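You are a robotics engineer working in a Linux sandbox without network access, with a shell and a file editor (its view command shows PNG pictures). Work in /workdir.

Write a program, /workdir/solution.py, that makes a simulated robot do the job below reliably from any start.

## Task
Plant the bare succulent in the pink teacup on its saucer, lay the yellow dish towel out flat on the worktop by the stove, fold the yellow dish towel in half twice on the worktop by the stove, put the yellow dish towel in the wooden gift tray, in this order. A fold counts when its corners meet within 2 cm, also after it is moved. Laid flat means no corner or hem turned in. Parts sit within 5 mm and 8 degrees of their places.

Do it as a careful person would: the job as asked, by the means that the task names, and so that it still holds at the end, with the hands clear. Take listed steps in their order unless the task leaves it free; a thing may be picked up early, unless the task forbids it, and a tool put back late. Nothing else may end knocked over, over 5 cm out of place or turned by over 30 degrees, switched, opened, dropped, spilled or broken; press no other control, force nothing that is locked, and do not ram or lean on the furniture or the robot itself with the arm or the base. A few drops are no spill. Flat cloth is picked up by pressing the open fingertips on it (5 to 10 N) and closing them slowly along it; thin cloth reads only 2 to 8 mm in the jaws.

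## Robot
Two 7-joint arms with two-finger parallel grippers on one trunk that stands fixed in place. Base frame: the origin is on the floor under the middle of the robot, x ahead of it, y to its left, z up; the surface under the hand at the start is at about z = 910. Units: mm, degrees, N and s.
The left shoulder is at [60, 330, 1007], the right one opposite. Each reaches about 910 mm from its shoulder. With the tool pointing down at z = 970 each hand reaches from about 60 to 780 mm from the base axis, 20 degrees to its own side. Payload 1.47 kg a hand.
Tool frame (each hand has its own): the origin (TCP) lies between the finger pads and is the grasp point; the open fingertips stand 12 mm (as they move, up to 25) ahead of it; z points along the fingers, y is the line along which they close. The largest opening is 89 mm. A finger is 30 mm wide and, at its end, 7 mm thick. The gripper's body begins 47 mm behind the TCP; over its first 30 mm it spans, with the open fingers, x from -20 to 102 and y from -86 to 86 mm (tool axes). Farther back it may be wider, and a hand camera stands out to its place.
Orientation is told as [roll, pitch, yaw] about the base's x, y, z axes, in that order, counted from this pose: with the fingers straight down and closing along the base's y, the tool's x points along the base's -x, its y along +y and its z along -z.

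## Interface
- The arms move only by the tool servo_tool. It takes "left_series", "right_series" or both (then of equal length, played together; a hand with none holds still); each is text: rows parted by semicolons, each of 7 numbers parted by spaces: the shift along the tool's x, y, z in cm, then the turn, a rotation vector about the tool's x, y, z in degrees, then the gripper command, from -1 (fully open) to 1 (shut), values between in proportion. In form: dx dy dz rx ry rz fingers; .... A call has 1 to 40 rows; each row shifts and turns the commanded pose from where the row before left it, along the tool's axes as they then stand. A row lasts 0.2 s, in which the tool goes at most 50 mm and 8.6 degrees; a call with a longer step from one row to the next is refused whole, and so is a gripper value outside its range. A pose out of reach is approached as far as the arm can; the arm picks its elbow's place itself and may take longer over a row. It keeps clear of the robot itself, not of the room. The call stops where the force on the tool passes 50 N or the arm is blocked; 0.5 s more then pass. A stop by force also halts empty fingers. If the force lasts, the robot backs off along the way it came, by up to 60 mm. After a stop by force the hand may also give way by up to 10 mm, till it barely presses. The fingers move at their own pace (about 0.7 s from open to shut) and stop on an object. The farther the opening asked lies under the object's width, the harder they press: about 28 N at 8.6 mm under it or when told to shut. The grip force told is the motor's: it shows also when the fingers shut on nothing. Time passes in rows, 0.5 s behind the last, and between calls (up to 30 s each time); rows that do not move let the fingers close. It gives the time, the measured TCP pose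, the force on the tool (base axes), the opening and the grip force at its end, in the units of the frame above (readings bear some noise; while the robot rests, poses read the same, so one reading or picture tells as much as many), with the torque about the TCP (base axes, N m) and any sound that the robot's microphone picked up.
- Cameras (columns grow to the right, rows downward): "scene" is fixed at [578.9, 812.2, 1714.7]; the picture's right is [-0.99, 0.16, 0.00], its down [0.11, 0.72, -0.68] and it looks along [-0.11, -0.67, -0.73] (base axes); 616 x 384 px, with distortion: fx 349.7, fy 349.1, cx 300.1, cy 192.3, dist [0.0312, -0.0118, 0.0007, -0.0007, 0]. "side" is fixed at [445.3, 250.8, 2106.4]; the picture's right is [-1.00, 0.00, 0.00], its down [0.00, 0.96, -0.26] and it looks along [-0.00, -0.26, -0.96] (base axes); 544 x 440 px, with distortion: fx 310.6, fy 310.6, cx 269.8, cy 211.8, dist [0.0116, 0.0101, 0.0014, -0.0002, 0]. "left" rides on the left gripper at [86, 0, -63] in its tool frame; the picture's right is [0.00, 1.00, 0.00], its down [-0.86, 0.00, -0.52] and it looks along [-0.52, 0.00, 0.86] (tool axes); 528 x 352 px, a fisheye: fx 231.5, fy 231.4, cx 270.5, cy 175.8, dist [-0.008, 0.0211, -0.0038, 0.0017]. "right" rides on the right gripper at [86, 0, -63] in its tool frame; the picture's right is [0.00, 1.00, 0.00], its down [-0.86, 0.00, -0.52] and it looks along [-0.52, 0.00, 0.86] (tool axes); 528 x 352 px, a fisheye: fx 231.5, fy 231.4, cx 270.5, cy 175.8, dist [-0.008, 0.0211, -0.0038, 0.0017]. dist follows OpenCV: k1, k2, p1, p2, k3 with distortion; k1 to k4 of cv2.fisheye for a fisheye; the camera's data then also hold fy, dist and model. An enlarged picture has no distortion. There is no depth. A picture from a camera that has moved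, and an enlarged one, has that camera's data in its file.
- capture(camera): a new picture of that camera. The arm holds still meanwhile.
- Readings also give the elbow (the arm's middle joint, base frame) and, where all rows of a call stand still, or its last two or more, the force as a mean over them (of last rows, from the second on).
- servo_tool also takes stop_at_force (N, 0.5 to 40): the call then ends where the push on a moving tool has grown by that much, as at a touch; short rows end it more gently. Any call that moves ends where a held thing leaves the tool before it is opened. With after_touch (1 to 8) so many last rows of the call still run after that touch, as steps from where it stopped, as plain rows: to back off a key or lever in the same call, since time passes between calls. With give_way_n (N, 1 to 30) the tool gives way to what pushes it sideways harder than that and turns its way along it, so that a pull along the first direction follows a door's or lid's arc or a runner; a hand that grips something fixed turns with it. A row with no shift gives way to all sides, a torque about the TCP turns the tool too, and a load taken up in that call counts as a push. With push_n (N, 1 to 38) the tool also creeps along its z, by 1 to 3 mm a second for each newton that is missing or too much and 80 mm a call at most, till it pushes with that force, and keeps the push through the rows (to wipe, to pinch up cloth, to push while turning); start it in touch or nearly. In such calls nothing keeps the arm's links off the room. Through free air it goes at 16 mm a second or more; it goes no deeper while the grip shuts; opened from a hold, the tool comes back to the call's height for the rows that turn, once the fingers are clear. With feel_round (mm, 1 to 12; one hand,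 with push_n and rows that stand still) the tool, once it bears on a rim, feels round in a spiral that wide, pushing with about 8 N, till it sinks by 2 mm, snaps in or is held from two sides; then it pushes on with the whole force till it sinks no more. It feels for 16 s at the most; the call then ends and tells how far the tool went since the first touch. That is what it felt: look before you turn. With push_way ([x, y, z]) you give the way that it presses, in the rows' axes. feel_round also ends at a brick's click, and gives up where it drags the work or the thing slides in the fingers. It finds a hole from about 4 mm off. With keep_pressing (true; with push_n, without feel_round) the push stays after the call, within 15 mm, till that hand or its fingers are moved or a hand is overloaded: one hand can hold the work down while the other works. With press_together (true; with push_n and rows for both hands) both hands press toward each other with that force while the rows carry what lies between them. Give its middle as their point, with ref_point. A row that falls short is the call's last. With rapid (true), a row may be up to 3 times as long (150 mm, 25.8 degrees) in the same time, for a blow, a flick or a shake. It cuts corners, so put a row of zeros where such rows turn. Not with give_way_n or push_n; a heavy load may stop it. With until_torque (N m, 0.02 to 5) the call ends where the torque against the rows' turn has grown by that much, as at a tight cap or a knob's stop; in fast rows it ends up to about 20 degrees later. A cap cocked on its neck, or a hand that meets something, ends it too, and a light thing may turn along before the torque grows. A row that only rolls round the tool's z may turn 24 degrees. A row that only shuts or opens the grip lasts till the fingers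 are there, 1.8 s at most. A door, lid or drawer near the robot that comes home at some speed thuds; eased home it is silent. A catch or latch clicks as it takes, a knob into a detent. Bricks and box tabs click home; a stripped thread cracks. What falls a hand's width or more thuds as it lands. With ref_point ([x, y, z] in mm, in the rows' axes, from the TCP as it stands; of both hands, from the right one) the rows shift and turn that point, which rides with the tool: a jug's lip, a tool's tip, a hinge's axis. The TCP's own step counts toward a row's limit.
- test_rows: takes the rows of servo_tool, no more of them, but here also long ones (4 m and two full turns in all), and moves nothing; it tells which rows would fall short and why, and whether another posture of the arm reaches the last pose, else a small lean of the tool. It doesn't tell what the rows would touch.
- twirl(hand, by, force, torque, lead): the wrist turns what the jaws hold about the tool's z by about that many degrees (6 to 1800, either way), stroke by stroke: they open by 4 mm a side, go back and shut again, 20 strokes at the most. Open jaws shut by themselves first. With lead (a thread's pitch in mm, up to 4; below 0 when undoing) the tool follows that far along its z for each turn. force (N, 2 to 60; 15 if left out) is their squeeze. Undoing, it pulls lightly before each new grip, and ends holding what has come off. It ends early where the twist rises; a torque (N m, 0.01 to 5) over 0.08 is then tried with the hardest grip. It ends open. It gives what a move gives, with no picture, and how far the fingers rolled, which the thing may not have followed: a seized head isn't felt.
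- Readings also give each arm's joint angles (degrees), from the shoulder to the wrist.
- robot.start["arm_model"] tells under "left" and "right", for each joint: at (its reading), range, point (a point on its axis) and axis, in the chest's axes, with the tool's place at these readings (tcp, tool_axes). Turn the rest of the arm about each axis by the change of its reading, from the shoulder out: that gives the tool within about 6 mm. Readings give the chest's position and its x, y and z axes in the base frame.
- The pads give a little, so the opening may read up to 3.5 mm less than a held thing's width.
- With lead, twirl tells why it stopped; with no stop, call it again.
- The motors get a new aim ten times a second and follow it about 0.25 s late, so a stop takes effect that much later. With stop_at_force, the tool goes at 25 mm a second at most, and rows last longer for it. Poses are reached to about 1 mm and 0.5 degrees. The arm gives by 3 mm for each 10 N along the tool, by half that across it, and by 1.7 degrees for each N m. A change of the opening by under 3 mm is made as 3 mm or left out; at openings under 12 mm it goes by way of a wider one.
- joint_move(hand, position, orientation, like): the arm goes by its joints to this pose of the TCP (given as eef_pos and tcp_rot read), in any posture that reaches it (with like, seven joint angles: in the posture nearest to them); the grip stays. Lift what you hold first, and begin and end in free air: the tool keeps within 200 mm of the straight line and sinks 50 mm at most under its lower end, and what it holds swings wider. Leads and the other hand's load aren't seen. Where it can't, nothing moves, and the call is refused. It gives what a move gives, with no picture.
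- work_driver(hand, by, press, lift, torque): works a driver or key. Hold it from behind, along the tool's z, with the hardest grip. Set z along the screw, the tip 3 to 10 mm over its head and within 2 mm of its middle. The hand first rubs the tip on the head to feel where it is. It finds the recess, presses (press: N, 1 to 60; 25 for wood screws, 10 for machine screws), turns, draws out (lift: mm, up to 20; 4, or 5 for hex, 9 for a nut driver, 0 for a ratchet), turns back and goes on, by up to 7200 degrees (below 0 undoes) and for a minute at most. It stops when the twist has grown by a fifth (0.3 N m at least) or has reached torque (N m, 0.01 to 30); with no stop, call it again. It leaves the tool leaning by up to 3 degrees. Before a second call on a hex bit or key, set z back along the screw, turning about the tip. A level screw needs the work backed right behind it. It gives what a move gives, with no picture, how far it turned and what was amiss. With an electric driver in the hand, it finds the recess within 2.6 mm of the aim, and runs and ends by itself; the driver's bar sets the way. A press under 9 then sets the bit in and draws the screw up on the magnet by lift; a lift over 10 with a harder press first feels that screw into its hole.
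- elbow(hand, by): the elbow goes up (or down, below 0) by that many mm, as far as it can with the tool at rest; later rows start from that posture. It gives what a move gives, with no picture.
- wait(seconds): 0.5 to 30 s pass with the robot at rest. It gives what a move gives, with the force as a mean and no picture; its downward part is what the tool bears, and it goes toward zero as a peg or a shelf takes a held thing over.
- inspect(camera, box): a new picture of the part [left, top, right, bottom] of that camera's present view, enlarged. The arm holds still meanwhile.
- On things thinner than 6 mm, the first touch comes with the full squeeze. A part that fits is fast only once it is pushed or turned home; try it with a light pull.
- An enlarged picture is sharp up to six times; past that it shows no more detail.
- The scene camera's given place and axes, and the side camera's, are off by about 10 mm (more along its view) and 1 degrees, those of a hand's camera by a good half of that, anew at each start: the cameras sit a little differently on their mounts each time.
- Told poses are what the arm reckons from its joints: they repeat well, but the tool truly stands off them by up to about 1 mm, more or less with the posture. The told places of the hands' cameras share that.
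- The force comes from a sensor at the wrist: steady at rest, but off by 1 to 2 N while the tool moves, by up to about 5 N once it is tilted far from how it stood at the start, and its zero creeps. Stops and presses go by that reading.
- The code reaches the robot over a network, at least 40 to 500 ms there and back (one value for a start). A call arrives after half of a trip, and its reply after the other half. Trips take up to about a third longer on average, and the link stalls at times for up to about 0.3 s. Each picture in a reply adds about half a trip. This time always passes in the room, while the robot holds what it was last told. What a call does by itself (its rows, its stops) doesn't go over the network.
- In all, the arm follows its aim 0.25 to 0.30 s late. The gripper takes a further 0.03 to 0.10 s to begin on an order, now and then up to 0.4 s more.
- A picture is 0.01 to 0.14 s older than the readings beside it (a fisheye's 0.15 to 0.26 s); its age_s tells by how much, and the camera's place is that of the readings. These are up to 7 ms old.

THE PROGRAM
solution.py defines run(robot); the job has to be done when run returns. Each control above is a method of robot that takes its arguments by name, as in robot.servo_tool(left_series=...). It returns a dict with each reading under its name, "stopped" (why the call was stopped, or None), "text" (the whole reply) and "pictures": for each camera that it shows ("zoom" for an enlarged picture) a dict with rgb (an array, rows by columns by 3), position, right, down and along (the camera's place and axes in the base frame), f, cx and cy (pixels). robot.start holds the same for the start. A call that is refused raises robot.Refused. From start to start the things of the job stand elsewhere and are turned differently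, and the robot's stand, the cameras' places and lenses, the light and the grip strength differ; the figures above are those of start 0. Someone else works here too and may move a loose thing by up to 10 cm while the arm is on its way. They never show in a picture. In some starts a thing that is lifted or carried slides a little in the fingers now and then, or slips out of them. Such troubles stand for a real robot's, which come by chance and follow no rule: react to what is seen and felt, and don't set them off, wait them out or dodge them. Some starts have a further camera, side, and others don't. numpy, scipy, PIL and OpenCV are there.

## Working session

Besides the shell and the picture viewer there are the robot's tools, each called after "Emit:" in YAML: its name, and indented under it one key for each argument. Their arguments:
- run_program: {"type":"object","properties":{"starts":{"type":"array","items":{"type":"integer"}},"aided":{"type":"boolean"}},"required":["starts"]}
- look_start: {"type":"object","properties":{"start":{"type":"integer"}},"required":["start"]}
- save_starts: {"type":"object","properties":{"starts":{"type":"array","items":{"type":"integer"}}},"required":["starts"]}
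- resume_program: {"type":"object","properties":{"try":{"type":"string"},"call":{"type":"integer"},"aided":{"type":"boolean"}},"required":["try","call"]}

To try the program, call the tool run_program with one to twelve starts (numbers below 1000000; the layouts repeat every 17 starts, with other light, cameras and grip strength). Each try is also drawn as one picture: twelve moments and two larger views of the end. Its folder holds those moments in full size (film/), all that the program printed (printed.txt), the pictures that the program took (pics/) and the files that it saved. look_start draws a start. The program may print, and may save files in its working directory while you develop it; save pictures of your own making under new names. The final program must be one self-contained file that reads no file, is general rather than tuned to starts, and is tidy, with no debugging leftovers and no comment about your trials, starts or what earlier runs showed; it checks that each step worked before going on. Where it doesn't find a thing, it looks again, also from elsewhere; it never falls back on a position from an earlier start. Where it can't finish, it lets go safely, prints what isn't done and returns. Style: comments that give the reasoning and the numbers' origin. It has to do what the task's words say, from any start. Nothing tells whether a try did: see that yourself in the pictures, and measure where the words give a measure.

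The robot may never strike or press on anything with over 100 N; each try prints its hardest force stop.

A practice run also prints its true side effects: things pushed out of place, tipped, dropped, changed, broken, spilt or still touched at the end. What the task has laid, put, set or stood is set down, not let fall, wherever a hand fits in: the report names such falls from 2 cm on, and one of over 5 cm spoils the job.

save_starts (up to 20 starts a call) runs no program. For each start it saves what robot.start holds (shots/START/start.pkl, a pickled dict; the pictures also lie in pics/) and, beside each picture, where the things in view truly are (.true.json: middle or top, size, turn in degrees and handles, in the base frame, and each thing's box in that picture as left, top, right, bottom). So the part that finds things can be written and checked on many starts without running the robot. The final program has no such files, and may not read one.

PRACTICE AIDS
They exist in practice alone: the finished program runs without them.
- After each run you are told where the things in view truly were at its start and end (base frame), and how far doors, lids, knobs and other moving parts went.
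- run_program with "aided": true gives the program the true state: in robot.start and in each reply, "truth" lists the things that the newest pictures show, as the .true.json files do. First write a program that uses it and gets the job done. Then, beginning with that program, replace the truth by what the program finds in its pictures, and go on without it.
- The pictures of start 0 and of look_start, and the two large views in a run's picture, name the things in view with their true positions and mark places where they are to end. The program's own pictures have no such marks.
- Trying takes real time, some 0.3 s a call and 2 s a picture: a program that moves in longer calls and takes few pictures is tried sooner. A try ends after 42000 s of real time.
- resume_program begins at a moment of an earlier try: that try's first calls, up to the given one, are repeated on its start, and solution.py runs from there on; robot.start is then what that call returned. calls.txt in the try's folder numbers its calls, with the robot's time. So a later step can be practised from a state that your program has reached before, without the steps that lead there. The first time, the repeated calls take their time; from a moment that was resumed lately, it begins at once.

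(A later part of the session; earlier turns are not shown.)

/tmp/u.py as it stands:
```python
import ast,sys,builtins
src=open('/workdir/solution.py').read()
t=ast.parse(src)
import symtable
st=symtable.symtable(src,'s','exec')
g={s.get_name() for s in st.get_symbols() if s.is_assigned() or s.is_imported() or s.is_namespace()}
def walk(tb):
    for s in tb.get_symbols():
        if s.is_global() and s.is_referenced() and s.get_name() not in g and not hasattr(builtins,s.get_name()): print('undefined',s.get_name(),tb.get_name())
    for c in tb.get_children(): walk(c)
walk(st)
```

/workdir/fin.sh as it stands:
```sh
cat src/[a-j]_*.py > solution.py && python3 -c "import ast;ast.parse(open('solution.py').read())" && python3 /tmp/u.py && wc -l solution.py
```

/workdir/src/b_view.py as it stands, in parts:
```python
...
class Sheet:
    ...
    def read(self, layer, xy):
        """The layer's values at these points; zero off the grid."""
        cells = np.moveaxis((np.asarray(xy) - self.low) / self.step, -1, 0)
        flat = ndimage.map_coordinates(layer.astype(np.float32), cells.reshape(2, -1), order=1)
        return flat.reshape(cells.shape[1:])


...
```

Emit:
run_program:
  starts: [77,0,1,2,5,6,11,13]
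  aided: true

```text
start 77: the program ran to its end; ended at 674 s after 389 calls; force stops 0; side effects: none; picture: runs/070_start77/film.png
truly, at the start (base frame, mm): small pink saucer middle [497.0, -260.0, 919.0], turned -95.0 degrees; pink teacup middle [699.0, -249.0, 936.0], turned -146.0 degrees; bare succulent middle [692.0, -499.0, 945.0], turned 149.0 degrees; yellow dish towel middle [605.0, -54.0, 935.0], its own corners [[531.0, 64.0, 937.0], [625.0, 32.0, 911.0], [653.0, -172.0, 911.0], [575.0, 33.0, 944.0]], 22% lying open; worktop by the stove top [510.0, -50.0, 910.0], turned -90.0 degrees; tray top [499.0, 310.0, 917.0], turned -84.0 degrees
truly, at the end (base frame, mm): small pink saucer middle [561.0, -287.0, 919.0], turned -99.0 degrees; pink teacup middle [553.0, -293.0, 941.0], turned -149.0 degrees; bare succulent middle [561.0, -288.0, 962.0], turned -10.0 degrees; yellow dish towel middle [501.0, 308.0, 921.0], its own corners [[399.0, 228.0, 927.0], [399.0, 229.0, 918.0], [400.0, 222.0, 920.0], [401.0, 221.0, 921.0]], 26% lying open; worktop by the stove top [510.0, -50.0, 910.0], turned -90.0 degrees; tray top [501.0, 310.0, 917.0], turned -85.0 degrees; green trellis dome middle [308.0, -600.0, 948.0], turned -90.0 degrees; wooden gift tray middle [501.0, 310.0, 930.0], turned -85.0 degrees; sweet pea seedling middle [257.0, -720.0, 951.0], turned -90.0 degrees; blue trellis hoop middle [526.0, -600.0, 918.0], turned -90.0 degrees
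truly, parts that move: middle back unit cupboard door turns from 0 (shut) to 94 (open) degrees: 0 at the start, 0 to 0 on the way, 0 at the end; left back unit cupboard door turns from 0 (shut) to 94 (open) degrees: 0 at the start, 0 to 0 on the way, 0 at the end
Trying again: what the hand carried slipped out
The job is done.
slide AGAIN(bring:what the hand carried slipped out) LIES standup LIES standup planted 1.4 0.5 tilt 0 0 s454 s503 s266 liesl267:1 liesr264:1 no:18/0.89 relay liesl222:1 liesr222:1 liesl682:1 liesr684:1 FLAT:7/1.0 f1ok(232,326,6)[7/6] f2ok(168,235,5)[6/8/11/2/10/7] f2ok(170,236,5)[7/9/9/1/9/8] in planted 1.4 0.5 tilt 0 0 end[7/9/9/1/9/8] t674 rt1224

start 0: the program ran to its end; ended at 762 s after 406 calls; force stops 0; side effects: none; picture: runs/070_start0/film.png
truly, at the start (base frame, mm): small pink saucer middle [423.0, -155.0, 919.0], turned -49.0 degrees; pink teacup middle [636.0, -259.0, 936.0], turned -49.0 degrees; bare succulent middle [704.0, -349.0, 945.0], turned -71.0 degrees; yellow dish towel middle [620.0, 68.0, 939.0], its own corners [[582.0, 206.0, 922.0], [647.0, 153.0, 911.0], [676.0, -35.0, 911.0], [571.0, 126.0, 948.0]], 17% lying open; worktop by the stove top [510.0, 0.0, 910.0], turned -90.0 degrees; tray top [572.0, 393.0, 917.0], turned -112.0 degrees; green trellis dome middle [308.0, -550.0, 948.0], turned -90.0 degrees; sweet pea seedling middle [257.0, -670.0, 951.0], turned -90.0 degrees; old red saucepan middle [402.0, -675.0, 962.0], turned -90.0 degrees; sweet pea seedling middle [257.0, -742.0, 951.0], turned -90.0 degrees; beaded cane middle [462.0, -895.0, 1060.0], turned -90.0 degrees; sweet pea seedling middle [257.0, -814.0, 951.0], turned -90.0 degrees; blue trellis hoop middle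 [526.0, -550.0, 918.0], turned -90.0 degrees; beaded cane middle [462.0, -945.0, 1060.0], turned -90.0 degrees; yellow ball finial middle [252.0, -882.0, 929.0], turned -90.0 degrees; beaded cane middle [462.0, -995.0, 1060.0], turned -90.0 degrees
truly, at the end (base frame, mm): small pink saucer middle [561.0, -360.0, 919.0], turned -78.0 degrees; pink teacup middle [564.0, -368.0, 941.0], turned -60.0 degrees; bare succulent middle [561.0, -360.0, 962.0], turned -74.0 degrees; yellow dish towel middle [567.0, 393.0, 923.0], its own corners [[441.0, 358.0, 923.0], [439.0, 360.0, 919.0], [439.0, 363.0, 918.0], [454.0, 354.0, 926.0]], 26% lying open; worktop by the stove top [510.0, 0.0, 910.0], turned -90.0 degrees; tray top [572.0, 390.0, 917.0], turned -112.0 degrees; green trellis dome middle [308.0, -550.0, 948.0], turned -90.0 degrees; sweet pea seedling middle [257.0, -670.0, 951.0], turned -90.0 degrees; blue trellis hoop middle [526.0, -550.0, 918.0], turned -90.0 degrees; wooden gift tray middle [572.0, 390.0, 930.0], turned -112.0 degrees; sweet pea seedling middle [257.0, -742.0, 951.0], turned -90.0 degrees; old red saucepan middle [402.0, -675.0, 962.0], turned -90.0 degrees
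Trying again: two opposite corners were not found
The job is done.
slide planted 1.5 1.5 tilt 0 0 s452 s491 s489 s496 AGAIN(unfold:two opposite corners were not found) s551 s272 liesl259:1 liesr265:1 no:11/0.93 relay liesl226:1 liesr221:1 liesl682:1 liesr678:1 FLAT:6/1.0 f1ok(233,322,7)[3/14] f2ok(165,232,7)[4/16/6/24/9/22] f2ok(167,238,8)[3/14/4/19/7/17] in planted 1.5 1.5 tilt 0 0 end[3/13/4/19/7/17] t762 rt1738

start 1: the program ran to its end; ended at 589 s after 327 calls; force stops 0; side effects: none; picture: runs/070_start1/film.png
truly, at the start (base frame, mm): small pink saucer middle [522.0, -450.0, 919.0], turned 119.0 degrees; pink teacup middle [690.0, -453.0, 936.0], turned -128.0 degrees; bare succulent middle [730.0, -616.0, 945.0], turned 131.0 degrees; yellow dish towel middle [606.0, -141.0, 936.0], its own corners [[568.0, 1.0, 926.0], [646.0, -67.0, 914.0], [600.0, -250.0, 912.0], [579.0, -76.0, 953.0]], 19% lying open; worktop by the stove top [510.0, -200.0, 910.0], turned -90.0 degrees; tray top [636.0, 195.0, 917.0], turned -94.0 degrees; green trellis dome middle [308.0, -750.0, 948.0], turned -90.0 degrees; sweet pea seedling middle [257.0, -870.0, 951.0], turned -90.0 degrees; sweet pea seedling middle [257.0, -942.0, 951.0], turned -90.0 degrees; old red saucepan middle [402.0, -875.0, 962.0], turned -90.0 degrees; sweet pea seedling middle [257.0, -1014.0, 951.0], turned -90.0 degrees; blue trellis hoop middle [526.0, -750.0, 918.0], turned -90.0 degrees
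truly, at the end (base frame, mm): small pink saucer middle [522.0, -450.0, 919.0], turned 119.0 degrees; pink teacup middle [516.0, -458.0, 941.0], turned -132.0 degrees; bare succulent middle [521.0, -452.0, 962.0], turned 142.0 degrees; yellow dish towel middle [625.0, 193.0, 920.0], its own corners [[513.0, 120.0, 921.0], [512.0, 119.0, 920.0], [512.0, 123.0, 918.0], [515.0, 127.0, 923.0]], 26% lying open; worktop by the stove top [510.0, -200.0, 910.0], turned -90.0 degrees; tray top [628.0, 195.0, 917.0], turned -93.0 degrees; cooker oven dial middle [180.0, 547.0, 833.0], turned to 0.0 degrees (shut 0.0, open 260.0); green trellis dome middle [308.0, -750.0, 948.0], turned -90.0 degrees
truly, parts that move: cooker oven dial turns from 0 (shut) to 260 (open) degrees: 0 at the start, 0 to 0 on the way, 0 at the end; left back unit cupboard door turns from 0 (shut) to 94 (open) degrees: 0 at the start, 0 to 0 on the way, 0 at the end; cooker front right knob turns from 0 (shut) to 160 (open) degrees: 0 at the start, 0 to 0 on the way, 0 at the end
The job is done.
planted 1.3 1.2 tilt 0 0 s454 s537 s262 liesl235:1 liesr278:1 no:13/0.97 relay liesl226:1 liesr229:1 liesl687:1 liesr690:1 FLAT:5/1.0 f1ok(229,324,5)[3/5] f2ok(166,238,8)[3/6/1/6/3/6] f2ok(170,236,5)[4/7/1/6/5/7] in planted 1.3 1.2 tilt 0 0 end[4/7/1/7/4/9] t589 rt1205

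start 2: the program ran to its end; ended at 669 s after 307 calls; force stops 0; side effects: none; picture: runs/070_start2/film.png
truly, at the start (base frame, mm): small pink saucer middle [418.0, -210.0, 919.0], turned -13.0 degrees; pink teacup middle [634.0, -30.0, 936.0], turned 103.0 degrees; bare succulent middle [731.0, -265.0, 945.0], turned 56.0 degrees; yellow dish towel middle [704.0, 117.0, 937.0], its own corners [[592.0, 218.0, 916.0], [687.0, 194.0, 911.0], [765.0, 19.0, 911.0], [649.0, 173.0, 952.0]], 19% lying open; worktop by the stove top [510.0, 100.0, 910.0], turned -90.0 degrees; tray top [492.0, 491.0, 917.0], turned -96.0 degrees; green trellis dome middle [308.0, -450.0, 948.0], turned -90.0 degrees; sweet pea seedling middle [257.0, -570.0, 951.0], turned -90.0 degrees; sweet pea seedling middle [257.0, -642.0, 951.0], turned -90.0 degrees; old red saucepan middle [402.0, -575.0, 962.0], turned -90.0 degrees; sweet pea seedling middle [257.0, -714.0, 951.0], turned -90.0 degrees; beaded cane middle [462.0, -795.0, 1060.0], turned -90.0 degrees; blue trellis hoop middle [526.0, -450.0, 918.0], turned -90.0 degrees; yellow ball finial middle [252.0, -782.0, 929.0], turned -90.0 degrees; beaded cane middle [462.0, -845.0, 1060.0], turned -90.0 degrees
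truly, at the end (base frame, mm): small pink saucer middle [599.0, -349.0, 919.0], turned -36.0 degrees; pink teacup middle [600.0, -340.0, 941.0], turned 75.0 degrees; bare succulent middle [597.0, -349.0, 962.0], turned 50.0 degrees; yellow dish towel middle [496.0, 490.0, 920.0], its own corners [[383.0, 422.0, 925.0], [381.0, 430.0, 920.0], [379.0, 429.0, 918.0], [382.0, 430.0, 925.0]], 27% lying open; worktop by the stove top [510.0, 100.0, 910.0], turned -90.0 degrees; tray top [492.0, 491.0, 917.0], turned -96.0 degrees; green trellis dome middle [308.0, -450.0, 948.0], turned -90.0 degrees; sweet pea seedling middle [257.0, -570.0, 951.0], turned -90.0 degrees; sweet pea seedling middle [257.0, -642.0, 951.0], turned -90.0 degrees; wooden gift tray middle [492.0, 491.0, 930.0], turned -96.0 degrees; old red saucepan middle [402.0, -575.0, 962.0], turned -90.0 degrees; blue trellis hoop middle [526.0, -450.0, 918.0], turned -90.0 degrees; sweet pea seedling middle [257.0, -714.0, 951.0], turned -90.0 degrees
The job is done.
slide planted 1.4 0.7 tilt 0 0 s514 s276 liesl258:1 liesr269:1 no:13/0.91 relay liesl225:1 liesr244:1 liesl684:1 liesr702:1 FLAT:7/1.0 f1ok(233,326,6)[2/4] f2ok(165,240,7)[4/10/12/7/10/4] f2ok(169,238,7)[3/8/10/6/10/4] in planted 1.4 0.7 tilt 0 0 end[3/8/9/7/10/5] t668 rt1227

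start 5: the program ran to its end; ended at 656 s after 348 calls; force stops 0; side effects: none; picture: runs/070_start5/film.png
truly, at the start (base frame, mm): small pink saucer middle [478.0, -195.0, 919.0], turned -143.0 degrees; pink teacup middle [673.0, -338.0, 936.0], turned -73.0 degrees; bare succulent middle [443.0, -350.0, 945.0], turned 54.0 degrees; yellow dish towel middle [697.0, 7.0, 936.0], its own corners [[591.0, 99.0, 918.0], [681.0, 80.0, 913.0], [789.0, -67.0, 911.0], [615.0, 38.0, 945.0]], 17% lying open; worktop by the stove top [510.0, 0.0, 910.0], turned -90.0 degrees; tray top [524.0, 473.0, 917.0], turned -102.0 degrees
truly, at the end (base frame, mm): small pink saucer middle [562.0, -289.0, 919.0], turned -157.0 degrees; pink teacup middle [565.0, -297.0, 941.0], turned -68.0 degrees; bare succulent middle [561.0, -290.0, 962.0], turned 61.0 degrees; yellow dish towel middle [532.0, 473.0, 920.0], its own corners [[412.0, 413.0, 919.0], [414.0, 418.0, 921.0], [412.0, 420.0, 922.0], [413.0, 419.0, 918.0]], 27% lying open; worktop by the stove top [510.0, 0.0, 910.0], turned -90.0 degrees; tray top [527.0, 473.0, 917.0], turned -102.0 degrees; green trellis dome middle [308.0, -550.0, 948.0], turned -90.0 degrees; sweet pea seedling middle [257.0, -670.0, 951.0], turned -90.0 degrees; wooden gift tray middle [527.0, 473.0, 930.0], turned -102.0 degrees; blue trellis hoop middle [526.0, -550.0, 918.0], turned -90.0 degrees; sweet pea seedling middle [257.0, -742.0, 951.0], turned -90.0 degrees; old red saucepan middle [402.0, -675.0, 962.0], turned -90.0 degrees
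Trying again: the towel slipped out
The job is done.
slide planted 0.5 1.5 tilt 0 0 s425 AGAIN(trail:the towel slipped out) short! short! short! s350 s512 s252 liesl242:0 liesr278:1 PRESS liesl242:1 liesl686:1 liesr728:1 FLAT:8/0.98 f1ok(231,321,8)[15/6] f2ok(165,234,6)[2/5/6/5/7/3] f2ok(170,237,6)[2/7/6/4/8/3] in planted 0.5 1.5 tilt 0 0 end[3/6/5/4/7/3] t656 rt1344

start 6: the program ran to its end; ended at 880 s after 462 calls; force stops 0; side effects: none; picture: runs/070_start6/film.png
truly, at the start (base frame, mm): small pink saucer middle [573.0, -280.0, 919.0], turned -95.0 degrees; pink teacup middle [706.0, -235.0, 936.0], turned 177.0 degrees; bare succulent middle [765.0, -419.0, 945.0], turned -141.0 degrees; yellow dish towel middle [598.0, -93.0, 933.0], its own corners [[492.0, 3.0, 922.0], [610.0, -12.0, 911.0], [667.0, -211.0, 911.0], [542.0, -77.0, 965.0]], 23% lying open; worktop by the stove top [510.0, -100.0, 910.0], turned -90.0 degrees; tray top [552.0, 305.0, 917.0], turned -117.0 degrees; green trellis dome middle [308.0, -650.0, 948.0], turned -90.0 degrees; sweet pea seedling middle [257.0, -770.0, 951.0], turned -90.0 degrees; sweet pea seedling middle [257.0, -842.0, 951.0], turned -90.0 degrees; wooden gift tray middle [552.0, 305.0, 930.0], turned -117.0 degrees; old red saucepan middle [402.0, -775.0, 962.0], turned -90.0 degrees; blue trellis hoop middle [526.0, -650.0, 918.0], turned -90.0 degrees
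truly, at the end (base frame, mm): small pink saucer middle [573.0, -280.0, 919.0], turned -95.0 degrees; pink teacup middle [565.0, -279.0, 941.0], turned 175.0 degrees; bare succulent middle [574.0, -278.0, 962.0], turned -129.0 degrees; yellow dish towel middle [549.0, 304.0, 921.0], its own corners [[416.0, 286.0, 919.0], [416.0, 285.0, 921.0], [418.0, 289.0, 923.0], [420.0, 289.0, 918.0]], 27% lying open; worktop by the stove top [510.0, -100.0, 910.0], turned -90.0 degrees; tray top [550.0, 305.0, 917.0], turned -117.0 degrees; green trellis dome middle [308.0, -650.0, 948.0], turned -90.0 degrees; wooden gift tray middle [550.0, 305.0, 930.0], turned -117.0 degrees
truly, parts that move: cooker oven dial turns from 0 (shut) to 260 (open) degrees: 0 at the start, 0 to 0 on the way, 0 at the end
Trying again: a corner could not be pinched
The job is done.
planted 1.0 1.8 tilt 0 0 short! short! short! short! short! s460 s504 AGAIN(unfold:a corner could not be pinched) short! short! short! short! short! short! s301 s499 s205 no:23/0.69 TURN-90 no:9/0.72 relayX no:15/0.72 relayX no:10/1.0 TURN90 liesl233:1 liesr210:1 liesl686:1 liesr668:1 FLAT:7/1.0 f1ok(229,321,6)[13/5] f2ok(168,236,8)[3/5/3/6/5/5] f2ok(170,236,4)[4/5/2/5/5/6] in planted 1.0 1.8 tilt 0 0 end[4/5/2/5/5/6] t880 rt1879

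start 11: the program ran to its end; ended at 547 s after 303 calls; force stops 0; side effects: none; picture: runs/070_start11/film.png
truly, at the start (base frame, mm): small pink saucer middle [480.0, -69.0, 919.0], turned 14.0 degrees; pink teacup middle [714.0, -118.0, 936.0], turned -39.0 degrees; bare succulent middle [625.0, -257.0, 945.0], turned -15.0 degrees; yellow dish towel middle [609.0, 65.0, 934.0], its own corners [[550.0, 209.0, 920.0], [635.0, 139.0, 911.0], [649.0, -49.0, 911.0], [567.0, 116.0, 917.0]], 20% lying open; worktop by the stove top [510.0, 100.0, 910.0], turned -90.0 degrees; tray top [567.0, 504.0, 917.0], turned -117.0 degrees; beaded cane middle [462.0, -795.0, 1060.0], turned -90.0 degrees; old red saucepan middle [402.0, -575.0, 962.0], turned -90.0 degrees; beaded cane middle [462.0, -845.0, 1060.0], turned -90.0 degrees; beaded cane middle [462.0, -895.0, 1060.0], turned -90.0 degrees; trellis leaflet middle [716.0, -610.0, 1043.0], turned -90.0 degrees; sweet pea seedling middle [257.0, -642.0, 951.0], turned -90.0 degrees; blue trellis hoop middle [526.0, -450.0, 918.0], turned -90.0 degrees; sweet pea seedling middle [257.0, -570.0, 951.0], turned -90.0 degrees; sweet pea seedling middle [257.0, -714.0, 951.0], turned -90.0 degrees; cane rack middle [462.0, -870.0, 930.0], turned -90.0 degrees
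truly, at the end (base frame, mm): small pink saucer middle [541.0, -305.0, 919.0], turned -15.0 degrees; pink teacup middle [548.0, -313.0, 941.0], turned -54.0 degrees; bare succulent middle [544.0, -304.0, 962.0], turned -19.0 degrees; yellow dish towel middle [572.0, 512.0, 920.0], its own corners [[444.0, 476.0, 920.0], [446.0, 484.0, 919.0], [441.0, 488.0, 918.0], [446.0, 481.0, 922.0]], 27% lying open; worktop by the stove top [510.0, 100.0, 910.0], turned -90.0 degrees; tray top [568.0, 503.0, 917.0], turned -117.0 degrees; green trellis dome middle [308.0, -450.0, 948.0], turned -90.0 degrees; sweet pea seedling middle [257.0, -570.0, 951.0], turned -90.0 degrees; sweet pea seedling middle [257.0, -642.0, 951.0], turned -90.0 degrees; old red saucepan middle [402.0, -575.0, 962.0], turned -90.0 degrees; blue trellis hoop middle [526.0, -450.0, 918.0], turned -90.0 degrees; sweet pea seedling middle [257.0, -714.0, 951.0], turned -90.0 degrees; wooden gift tray middle [568.0, 503.0, 930.0], turned -117.0 degrees
The job is done.
slide planted 1.9 2.1 tilt 0 0 s516 s279 liesl263:1 liesr265:1 no:16/0.94 relay liesl229:1 liesr226:1 liesl685:1 liesr684:1 FLAT:6/0.99 f1ok(233,325,5)[2/3] f2ok(165,239,6)[3/6/12/8/11/7] f2ok(172,241,11)[5/6/11/10/13/6] in planted 1.9 2.1 tilt 0 0 end[6/5/8/9/12/4] t547 rt1088

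start 13: the program ran to its end; ended at 521 s after 300 calls; force stops 0; side effects: none; picture: runs/070_start13/film.png
truly, at the start (base frame, mm): small pink saucer middle [445.0, -308.0, 919.0], turned 28.0 degrees; pink teacup middle [651.0, -232.0, 936.0], turned -117.0 degrees; bare succulent middle [714.0, -408.0, 945.0], turned 171.0 degrees; yellow dish towel middle [602.0, -50.0, 932.0], its own corners [[566.0, 96.0, 932.0], [646.0, 34.0, 911.0], [612.0, -161.0, 911.0], [607.0, -49.0, 967.0]], 21% lying open; worktop by the stove top [510.0, -100.0, 910.0], turned -90.0 degrees; tray top [602.0, 372.0, 917.0], turned -85.0 degrees; green trellis dome middle [308.0, -650.0, 948.0], turned -90.0 degrees; sweet pea seedling middle [257.0, -770.0, 951.0], turned -90.0 degrees; sweet pea seedling middle [257.0, -842.0, 951.0], turned -90.0 degrees; old red saucepan middle [402.0, -775.0, 962.0], turned -90.0 degrees; blue trellis hoop middle [526.0, -650.0, 918.0], turned -90.0 degrees
truly, at the end (base frame, mm): small pink saucer middle [446.0, -307.0, 919.0], turned 28.0 degrees; pink teacup middle [442.0, -314.0, 941.0], turned -123.0 degrees; bare succulent middle [447.0, -308.0, 962.0], turned -179.0 degrees; yellow dish towel middle [596.0, 380.0, 921.0], its own corners [[500.0, 287.0, 921.0], [496.0, 294.0, 920.0], [492.0, 299.0, 918.0], [504.0, 288.0, 922.0]], 27% lying open; worktop by the stove top [510.0, -100.0, 910.0], turned -90.0 degrees; tray top [600.0, 370.0, 917.0], turned -86.0 degrees; green trellis dome middle [308.0, -650.0, 948.0], turned -90.0 degrees; wooden gift tray middle [600.0, 370.0, 930.0], turned -86.0 degrees
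truly, parts that move: cooker oven dial turns from 0 (shut) to 260 (open) degrees: 0 at the start, 0 to 0 on the way, 0 at the end
The job is done.
planted 1.1 1.6 tilt 0 0 s534 s278 short! short! liesl239:1 liesr272:1 no:8/0.95 relay liesl225:1 liesr226:1 liesl684:1 liesr684:1 FLAT:5/1.0 f1ok(236,327,9)[6/12] f2ok(163,236,10)[8/10/8/25/17/17] f2ok(168,243,10)[7/4/7/17/14/10] in planted 1.1 1.6 tilt 0 0 end[6/4/8/16/14/10] t521 rt989
```

```bash
cd /workdir && sh fin.sh && for s in 0 13; do echo == $s; awk '/FLAT/{n++} n>=1' runs/070_start$s/log.txt | cut -c1-260 | grep -v "spot gift" | head -24; done
```

```text
1814 solution.py
== 0
#283 t536 >> FLAT:6/1.0
#293 t549 corners [ 173.6  154.1  179.6 -159.3] T 177,154,-6 188,-157,-17 629,-168,1 628,143,9 open 0.99 top 10 d 311 441 311 451 555 533
#299 t560 take_hem depth [0 0] span 270 w [2.0, 2.0] F [array([ 0.1, -1.2,  0. ]), array([-0.5,  0.7, -0.4])] T 189,156,85 188,-160,86 614,-169,1 615,142,9 open 0.94 top 86 d 316 434 311 432 541 528
#306 t572 corners [ 243.6  146.8  245.6 -167.7] T 524,157,206 523,-154,208 250,-168,1 247,144,1 open 0.64 top 208 d 311 342 312 344 471 455
#312 t587 measure [232.1 322.  232.6 320.3] hems [320, 232, 322, 232] X1 sl-1 flaw 7.2 area 0.53 T 238,141,1 243,-171,2 244,-168,1 252,146,1 open 0.52 top 20 d 312 3 314 14 309 317
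#312 t587 >> f1ok(233,322,7)[3/14]
#321 t605 measure [317.5 234.9 321.4 224.4] hems [224, 317, 234, 321] X0 sl3 flaw 8.8 area 0.52 T 248,-107,1 557,-124,2 554,-124,1 244,-93,1 open 0.5 top 20 d 309 3 311 14 306 314
#321 t605 turn_folded 3/14
#331 t617 corners [ 173.6  104.2  173.6 -111.8] T 179,-112,0 490,-114,2 487,-113,1 176,-98,-6 open 0.5 top 20 d 311 3 311 15 308 314
#337 t626 take_hem depth [0 0] span 166 w [2.9, 2.9] F [array([ 0. , -1.4,  0.2]), array([-0.5,  0.7, -0.2])] T 190,-114,84 469,-101,2 465,-103,1 189,-99,84 open 0.44 top 92 d 291 4 288 15 287 291
#342 t629 corners [ 468.6  124.8  469.6 -101.8] T 284,-108,136 468,-102,2 464,-103,1 284,-93,139 open 0.31 top 149 d 227 4 227 15 225 229
#348 t643 measure [165.4 231.6 159.5 232.1] hems [232, 165, 231, 159] X1 sl3 flaw 6.7 area 0.27 T 465,-98,6 462,-102,2 458,-103,1 464,-83,13 open 0.26 top 18 d 6 4 24 16 9 22
#348 t643 >> f2ok(165,232,7)[4/16/6/24/9/22]
#356 t660 measure [232.1 158.3 230.9 163.7] hems [163, 232, 158, 230] X0 sl3 flaw 6.1 area 0.26 T 297,-79,5 292,-76,2 291,-73,1 311,-79,12 open 0.26 top 17 d 6 3 23 15 9 21
#356 t660 turn_folded 3/15/6/23/9/21
#376 t700 corners [172.2  80.  172.6 -75.8] T 178,-79,3 177,-77,-7 176,-73,-8 193,-78,9 open 0.26 top 16 d 10 4 24 16 12 22
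#382 t709 take_hem depth [0 0] span 102 w [6.4, 4.4] F [array([-0.1, -1.2,  0.1]), array([-0.5,  0.7,  0. ])] T 188,-79,86 186,-76,87 187,-73,85 195,-78,78 open 0.22 top 90 d 3 3 11 10 6 12
#391 t731 measure [224.6 167.1 237.6 167.1] hems [167, 224, 167, 237] X0 sl-0 flaw 7.8 area 0.27 T 365,145,13 363,146,9 361,149,8 379,146,16 open 0.25 top 34 d 4 3 19 14 7 17
#391 t731 >> f2ok(167,238,8)[3/14/4/19/7/17]
#391 t731 >> in
#404 t757 spot saucer 0.83 [ 558. -361.] err [-3. -1.]
#404 t757 spot succulent 0.78 [ 559. -361.] err [-2. -1.]
#404 t757 >> planted 1.5 1.5 tilt 0 0
#404 t757 planted True [1. 0.]
== 13
#178 t297 >> FLAT:5/1.0
#188 t309 corners [ 174.3  161.3  182.4 -157.8] T 176,161,-8 180,-156,-13 630,-161,2 630,155,1 open 0.99 top 4 d 317 450 316 454 556 547
#194 t320 take_hem depth [0 0] span 271 w [2.0, 2.0] F [array([ 0.1, -0.6,  0.1]), array([-0.3,  2.4, -0.1])] T 188,162,85 189,-156,85 617,-161,2 617,155,1 open 0.95 top 85 d 318 436 316 437 543 535
#201 t332 corners [ 244.3  155.6  243.4 -162.6] T 522,156,209 523,-155,207 244,-163,1 245,155,1 open 0.65 top 209 d 311 346 318 346 471 464
#207 t346 measure [226.8 323.3 236.1 327.5] hems [327, 226, 323, 236] X1 sl0 flaw 8.7 area 0.53 T 240,149,2 243,-166,5 240,-162,1 251,155,1 open 0.51 top 20 d 315 6 317 12 311 321
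#207 t346 >> f1ok(236,327,9)[6/12]
#215 t362 measure [324.  230.  319.8 230.8] hems [230, 324, 229, 319] X0 sl4 flaw 8.3 area 0.52 T 245,-110,2 558,-121,4 555,-124,1 239,-99,2 open 0.52 top 20 d 313 5 316 12 310 319
#215 t362 turn_folded 5/12
#225 t375 corners [ 172.5  104.4  175.3 -115.2] T 180,-116,2 493,-109,4 490,-111,1 174,-105,-5 open 0.52 top 20 d 313 4 316 14 310 319
#231 t384 take_hem depth [0 0] span 167 w [2.6, 2.6] F [array([ 0.5, -0.4,  0.2]), array([ 0.1,  1.8, -0.2])] T 190,-115,84 472,-102,4 465,-107,1 187,-103,87 open 0.45 top 94 d 293 9 291 12 287 296
#236 t387 corners [ 477.8  123.6  475.3 -107.1] T 283,-107,137 470,-102,4 463,-108,1 282,-95,144 open 0.32 top 145 d 229 9 231 13 225 234
#242 t401 measure [163.3 235.7 160.9 232. ] hems [232, 163, 235, 160] X1 sl1 flaw 9.6 area 0.27 T 474,-100,5 466,-102,2 459,-107,1 478,-90,5 open 0.26 top 22 d 8 8 25 10 17 17
#242 t401 >> f2ok(163,236,10)[8/10/8/25/17/17]
#250 t418 measure [237.4 161.6 229.6 162.7] hems [162, 237, 161, 229] X0 sl5 flaw 11.3 area 0.27 T 299,-76,4 296,-67,2 292,-60,1 309,-78,5 open 0.28 top 22 d 9 8 25 10 17 17
#250 t418 turn_folded 8/10/9/25/17/17
#270 t457 corners [169.6  81.3 178.3 -69.4] T 181,-74,4 178,-66,2 177,-59,-11 187,-74,6 open 0.26 top 20 d 8 14 24 6 21 12
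#276 t466 take_hem depth [0 0] span 96 w [6.3, 4.3] F [array([ 0. , -1.5, -0.1]), array([0. , 2.8, 0.1])] T 191,-73,81 189,-64,83 187,-57,85 194,-72,80 open 0.22 top 98 d 9 7 17 3 16 9
#285 t489 measure [242.9 167.2 235.5 168.3] hems [168, 242, 167, 235] X0 sl-0 flaw 10.1 area 0.28 T 365,150,10 362,157,9 358,163,8 369,150,12 open 0.26 top 30 d 7 7 17 4 14 10
#285 t489 >> f2ok(168,243,10)[7/4/7/17/14/10]
#285 t489 >> in
#298 t516 spot saucer 0.86 [ 446.5 -308. ] err [ 0.5 -1. ]
#298 t516 spot succulent 0.76 [ 447.5 -309. ] err [ 0.5 -1. ]
#298 t516 >> planted 1.1 1.6 tilt 0 0
#298 t516 planted True [ 1. -1.]
```

```bash
cd /workdir && for s in 5 6 13; do echo == $s; grep -E "SHORT|JM|STOP" runs/070_start$s/log.txt | cut -c1-420; done
```

```text
== 5
#110 t184 STOP _dmove stopped in row 11 (right hand): the held thing left the tool; the commanded pose is now the measured one
#121 t198 JM left [20.9, 0.6, 40.9, 59.9, -14.6, 110.4, 145.5] > [21.0, 0.5, 40.9, 60.2, -14.5, 110.2, 145.7] off [ 0.8 -0.3 -0.6]
#127 t204 JM left [24.2, 9.8, 41.2, 86.0, -12.9, 100.5, 155.2] > [57.2, 7.9, 3.9, 85.8, -7.9, 99.7, 150.8] off [ 0.5 -0.3 -0.1]
#139 t256 JM right [14.6, 11.2, 41.9, 61.1, -20.7, 115.1, 138.3] > [63.9, 8.8, -19.4, 62.1, -9.9, 112.8, 131.0] off [-0.4  0.2  0.1]
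#143 t259 SHORT ['take_diagonal', 'w', 'take_tip', 'look', 'travel'] {'right': (array([ 490.8,    9.2, 1026.8]), 90, array([  0. , -15.1]), 'at', array([ 461.5,   -6.5, 1137.6]), 90, [58.8, 19.2, -19.7, 64.7, -5.8, 104.4, 128.7])}
#144 t260 SHORT ['take_diagonal', 'w', 'take_tip', 'look', 'travel'] {'right': (array([ 490.8,    9.2, 1090. ]), 90, array([  0. , -15.1]), 'at', array([ 460.9,   -6.5, 1138.2]), 90, [58.9, 19.0, -19.7, 64.9, -5.8, 104.3, 128.7])}
#145 t261 SHORT ['take_diagonal', 'w', 'take_tip', 'look', 'travel'] {'right': (array([ 490.8,    9.2, 1026.8]), 90, array([  0. , -15.1]), 'at', array([ 460.9,   -6.5, 1138.2]), 90, [58.9, 19.0, -19.7, 64.9, -5.8, 104.3, 128.7])}
== 6
#61 t102 JM left [-31.9, 3.5, 59.0, 60.7, -22.8, 112.7, 107.6] > [12.4, 2.4, 11.2, 60.0, -19.6, 112.4, 105.0] off [ 0.4  0.4 -0.1]
#100 t177 SHORT ['take_diagonal', 'w', 'take_tip', 'look', 'travel'] {'right': (array([ 536.2,   45.7, 1090. ]), 90, array([ 8. , -9.5]), 'at', array([ 519.4,   35.9, 1108.2]), 90, [-98.4, -51.3, 91.6, 56.2, 43.6, 104.9, 106.4])}
#101 t178 SHORT ['take_diagonal', 'w', 'take_tip', 'look', 'travel'] {'right': (array([ 536.2,   45.7, 1030.8]), 90, array([  4.9, -12. ]), 'at', array([ 519.4,   36. , 1108.3]), 90, [-98.4, -51.3, 91.6, 56.2, 43.6, 104.9, 106.4])}
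#102 t179 SHORT ['take_diagonal', 'w', 'take_tip', 'look', 'travel'] {'right': (array([ 536.2,   45.7, 1090. ]), 90, array([ 8. , -9.5]), 'at', array([ 519.4,   36. , 1108.3]), 90, [-98.4, -51.3, 91.6, 56.2, 43.6, 104.9, 106.4])}
#103 t180 SHORT ['take_diagonal', 'w', 'take_tip', 'look', 'travel'] {'right': (array([ 536.2,   45.7, 1030.8]), 90, array([  4.9, -12. ]), 'at', array([ 519.4,   36. , 1108.3]), 90, [-98.4, -51.3, 91.6, 56.2, 43.6, 104.9, 106.4])}
#106 t182 SHORT ['take_tip', 'w', 'pinch', 'go', 'travel'] {'right': (array([ 567.3,    3.2, 1090. ]), 113, array([0., 0.]), 'at', array([ 519.2,   36. , 1107. ]), 90, [-98.2, -51.4, 91.6, 56.5, 43.6, 104.8, 106.3])}
#107 t186 JM right [-98.2, -51.4, 91.6, 56.5, 43.6, 104.8, 106.3] > [34.9, 31.2, -2.9, 54.0, 1.6, 94.9, 99.7] off [-0.1  0.4 -0.3]
#151 t281 JM left [-6.2, 8.5, 77.6, 57.0, -25.5, 113.9, 148.8] > [48.6, 2.4, 11.6, 58.0, -15.7, 111.4, 143.5] off [ 0.4  0.4 -0.2]
#170 t322 SHORT ['take_diagonal', 'w', 'take_tip', 'look', 'travel'] {'right': (array([ 518.3,   39.2, 1028.7]), 90, array([  2.4, -13.5]), 'at', array([ 478.6,   13.3, 1138.7]), 90, [24.2, 22.2, 30.9, 62.3, -23.1, 103.3, 139.4])}
#171 t323 SHORT ['take_diagonal', 'w', 'take_tip', 'look', 'travel'] {'right': (array([ 518.3,   39.2, 1090. ]), 90, array([  5.5, -11. ]), 'at', array([ 478.3,   13.2, 1139.6]), 90, [24.1, 22.0, 30.9, 62.5, -23.0, 103.1, 139.4])}
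#172 t324 SHORT ['take_diagonal', 'w', 'take_tip', 'look', 'travel'] {'right': (array([ 518.3,   39.2, 1028.7]), 90, array([  2.4, -13.5]), 'at', array([ 478.3,   13.2, 1139.7]), 90, [24.1, 22.0, 30.9, 62.5, -23.0, 103.1, 139.4])}
#180 t337 SHORT ['take_diagonal', 'w', 'take_tip', 'look', 'travel'] {'right': (array([ 546.6,   17.6, 1028.6]), 90, array([  2.5, -13.6]), 'at', array([ 549.8,   -0.6, 1089.7]), 88, [22.2, 29.1, 24.5, 59.5, -19.2, 95.9, 134.4])}
#181 t338 SHORT ['take_diagonal', 'w', 'take_tip', 'look', 'travel'] {'right': (array([ 546.6,   17.6, 1090. ]), 90, array([  5.8, -11.3]), 'at', array([ 549.7,   -0.7, 1089.6]), 88, [22.1, 29.0, 24.5, 59.6, -19.2, 95.9, 134.4])}
#182 t340 SHORT ['take_diagonal', 'w', 'take_tip', 'look', 'travel'] {'right': (array([ 546.6,   17.6, 1028.6]), 90, array([  2.5, -13.6]), 'at', array([ 549.3,   -0.8, 1090.5]), 88, [22.2, 29.1, 24.5, 59.3, -19.2, 96.1, 134.4])}
#217 t411 JM right [-56.9, -64.4, 49.0, 106.8, 32.9, 114.2, 79.7] > [40.2, -19.8, 4.0, 109.6, -9.4, 100.3, 132.8] off [ 0.1  0.5 -0.2]
#305 t596 JM left [119.4, -2.2, -56.2, 61.2, -15.8, 117.5, 145.2] > [100.4, -1.1, -38.8, 60.8, -14.6, 117.4, 144.6] off [0.1 0.1 0.3]
== 13
#62 t94 JM left [-28.7, 8.6, 52.5, 57.1, -28.1, 109.8, 101.8] > [20.9, 6.4, -7.7, 56.8, -18.4, 107.9, 96.1] off [0.2 0.1 0.1]
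#108 t172 JM right [27.1, 38.9, 48.4, 52.4, -40.7, 97.2, 152.1] > [65.5, 32.9, -25.3, 55.8, 2.2, 88.7, 134.5] off [-0.4  0.1  0. ]
#122 t205 SHORT ['is_flat', 'w', 'measure', 'overview', 'travel'] {'right': (array([ 270., -400., 1200.]), 90, array([0., 0.]), 'at', array([ 669.5, -142.1, 1091.8]), 90, [15.0, 62.5, -29.9, -3.1, 30.6, 115.7, 106.4])}
#123 t206 SHORT ['is_flat', 'w', 'measure', 'overview', 'travel'] {'right': (array([ 270., -400., 1200.]), 90, array([0., 0.]), 'at', array([ 668.3, -143.2, 1094.8]), 90, [15.0, 62.0, -29.9, -2.7, 30.5, 115.8, 106.2])}
#124 t209 JM right [15.0, 62.0, -29.9, -2.7, 30.5, 115.8, 106.2] > [-20.6, -41.4, 0.9, 112.4, 0.7, 108.8, 70.1] off [-0.3 -0.2 -0.8]
```

```bash
cd /workdir && python3 - <<'E'
import glob,re
for d in sorted(glob.glob('runs/*/log.txt')):
    n=int(d[5:8])
    if n<40: continue
    t=open(d).read()
    m=re.findall(r'>> (f[12](?:ok|BAD)\([^)]*\)\[[\d/]*\])',t)
    if m and '[]' not in m[0]: print(d[5:-8],' '.join(m))
E
```

```text
051_start10 f1ok(234,322,4)[7/9] f2ok(167,240,6)[15/7/12/3/9/12] f2ok(174,239,7)[15/9/5/3/12/11]
051_start11 f1ok(231,324,4)[2/4] f2ok(167,236,7)[19/3/14/11/12/11] f2ok(172,241,4)[20/3/8/14/17/11]
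051_start12 f1ok(231,322,4)[6/8] f2ok(166,236,5)[16/7/14/7/14/14] f2ok(172,242,6)[12/7/8/8/13/10]
051_start14 f1ok(232,324,5)[7/5] f2ok(168,236,7)[16/5/9/9/14/11] f2ok(174,239,6)[15/9/8/10/17/9]
051_start3 f1ok(232,323,6)[2/9] f2ok(168,238,5)[2/17/13/12/12/13] f2ok(170,239,3)[4/14/9/7/11/11]
051_start5 f1ok(238,322,8)[2/10] f2ok(167,233,8)[12/11/17/11/6/22] f2ok(173,239,8)[10/13/9/10/7/19]
051_start7 f1ok(231,323,5)[7/7] f2ok(167,236,6)[8/7/8/11/12/8] f2ok(172,237,4)[7/7/6/5/9/7]
053_start1 f1ok(231,324,4)[3/5] f2ok(166,239,9)[3/6/8/8/6/7] f2ok(168,236,5)[2/7/7/5/7/3]
053_start10 f1ok(231,321,6)[5/11] f2ok(164,237,10)[3/7/6/9/5/10] f2ok(171,236,4)[6/7/7/9/4/10]
053_start12 f1ok(229,322,3)[6/8] f2ok(166,236,9)[4/6/10/6/8/9] f2ok(173,236,6)[7/3/7/5/3/7]
053_start13 f1ok(231,324,4)[13/3] f2ok(165,241,7)[7/9/13/6/9/7] f2ok(173,238,6)[5/9/11/7/10/3]
053_start15 f1ok(231,323,4)[5/5] f2ok(166,238,13)[10/5/6/8/6/3]
053_start16 f1ok(230,321,6)[8/5] f2ok(164,235,15)[8/3/6/6/5/7] f2BAD(169,265,13)[10/2/7/4/5/6]
053_start2 f1ok(231,323,5)[9/8] f2ok(165,239,8)[7/12/13/9/8/8] f2ok(172,238,5)[5/11/11/7/7/5]
053_start4 f1ok(233,323,7)[8/4] f2ok(163,239,9)[7/8/15/6/7/12] f2ok(168,237,7)[5/8/14/5/9/10]
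053_start6 f1ok(229,323,5)[6/10] f2ok(162,228,8)[8/17/17/9/9/6] f2ok(169,236,6)[3/23/13/16/12/12]
053_start8 f1ok(233,323,5)[5/8] f2BAD(163,249,20)[5/12/14/10/12/7] f1BAD(164,249,20)[5/12/14/10/12/7]
053_start9 f1ok(233,324,5)[5/1] f2ok(167,238,4)[4/5/9/10/9/10] f2ok(170,238,3)[3/7/8/7/5/8]
056_start17 f1ok(230,324,4)[1/4] f2ok(167,236,7)[3/8/8/7/6/7] f2ok(168,234,6)[2/9/7/7/8/5]
056_start19 f1ok(235,323,3)[1/7] f2ok(162,237,5)[2/7/4/9/6/7] f2ok(169,236,5)[3/9/5/7/7/8]
056_start20 f1BAD(242,320,9)[13/21]
056_start22 f1ok(231,323,4)[7/3] f2ok(161,240,8)[7/10/9/10/6/6] f2ok(168,235,7)[3/11/7/9/8/7]
056_start23 f1ok(234,322,9)[5/18] f2ok(166,234,11)[3/10/7/14/5/17] f2ok(166,235,6)[2/6/4/10/6/9]
056_start24 f1ok(234,324,4)[3/5] f2ok(162,234,11)[3/7/5/11/7/8] f2ok(169,239,6)[2/8/5/9/7/7]
056_start25 f1ok(229,324,6)[6/2] f2ok(163,237,6)[3/5/2/5/5/4] f2ok(168,236,4)[4/7/2/6/6/6]
056_start26 f1ok(232,325,6)[6/9] f2ok(165,233,6)[5/4/6/2/6/4] f2ok(168,236,3)[4/5/7/2/7/4]
056_start28 f1ok(232,326,6)[3/4] f2ok(167,241,8)[3/4/9/6/7/7] f2ok(169,237,6)[2/6/7/5/5/4]
056_start31 f1ok(231,324,5)[8/6] f2ok(168,234,5)[7/2/8/4/5/7] f2ok(173,240,7)[5/1/5]
056_start32 f1ok(231,325,5)[4/4] f2ok(168,237,6)[4/6/10/9/8/7] f2ok(166,236,5)[3/7/8/7/8/5]
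056_start33 f1ok(232,323,6)[5/7] f2ok(166,234,5)[6/3/7/1/4/7] f2ok(167,240,8)[7/5/5/1/5/7]
064_start72 f1ok(232,325,5)[8/3] f2ok(164,237,6)[8/4/3/6/8/7]
065_start58 f1ok(235,328,7)[3/14] f2ok(168,235,8)[3/13/5/19/8/17]
070_start0 f1ok(233,322,7)[3/14] f2ok(165,232,7)[4/16/6/24/9/22] f2ok(167,238,8)[3/14/4/19/7/17]
070_start1 f1ok(229,324,5)[3/5] f2ok(166,238,8)[3/6/1/6/3/6] f2ok(170,236,5)[4/7/1/6/5/7]
070_start11 f1ok(233,325,5)[2/3] f2ok(165,239,6)[3/6/12/8/11/7] f2ok(172,241,11)[5/6/11/10/13/6]
070_start13 f1ok(236,327,9)[6/12] f2ok(163,236,10)[8/10/8/25/17/17] f2ok(168,243,10)[7/4/7/17/14/10]
070_start2 f1ok(233,326,6)[2/4] f2ok(165,240,7)[4/10/12/7/10/4] f2ok(169,238,7)[3/8/10/6/10/4]
070_start5 f1ok(231,321,8)[15/6] f2ok(165,234,6)[2/5/6/5/7/3] f2ok(170,237,6)[2/7/6/4/8/3]
070_start6 f1ok(229,321,6)[13/5] f2ok(168,236,8)[3/5/3/6/5/5] f2ok(170,236,4)[4/5/2/5/5/6]
070_start77 f1ok(232,326,6)[7/6] f2ok(168,235,5)[6/8/11/2/10/7] f2ok(170,236,5)[7/9/9/1/9/8]
```

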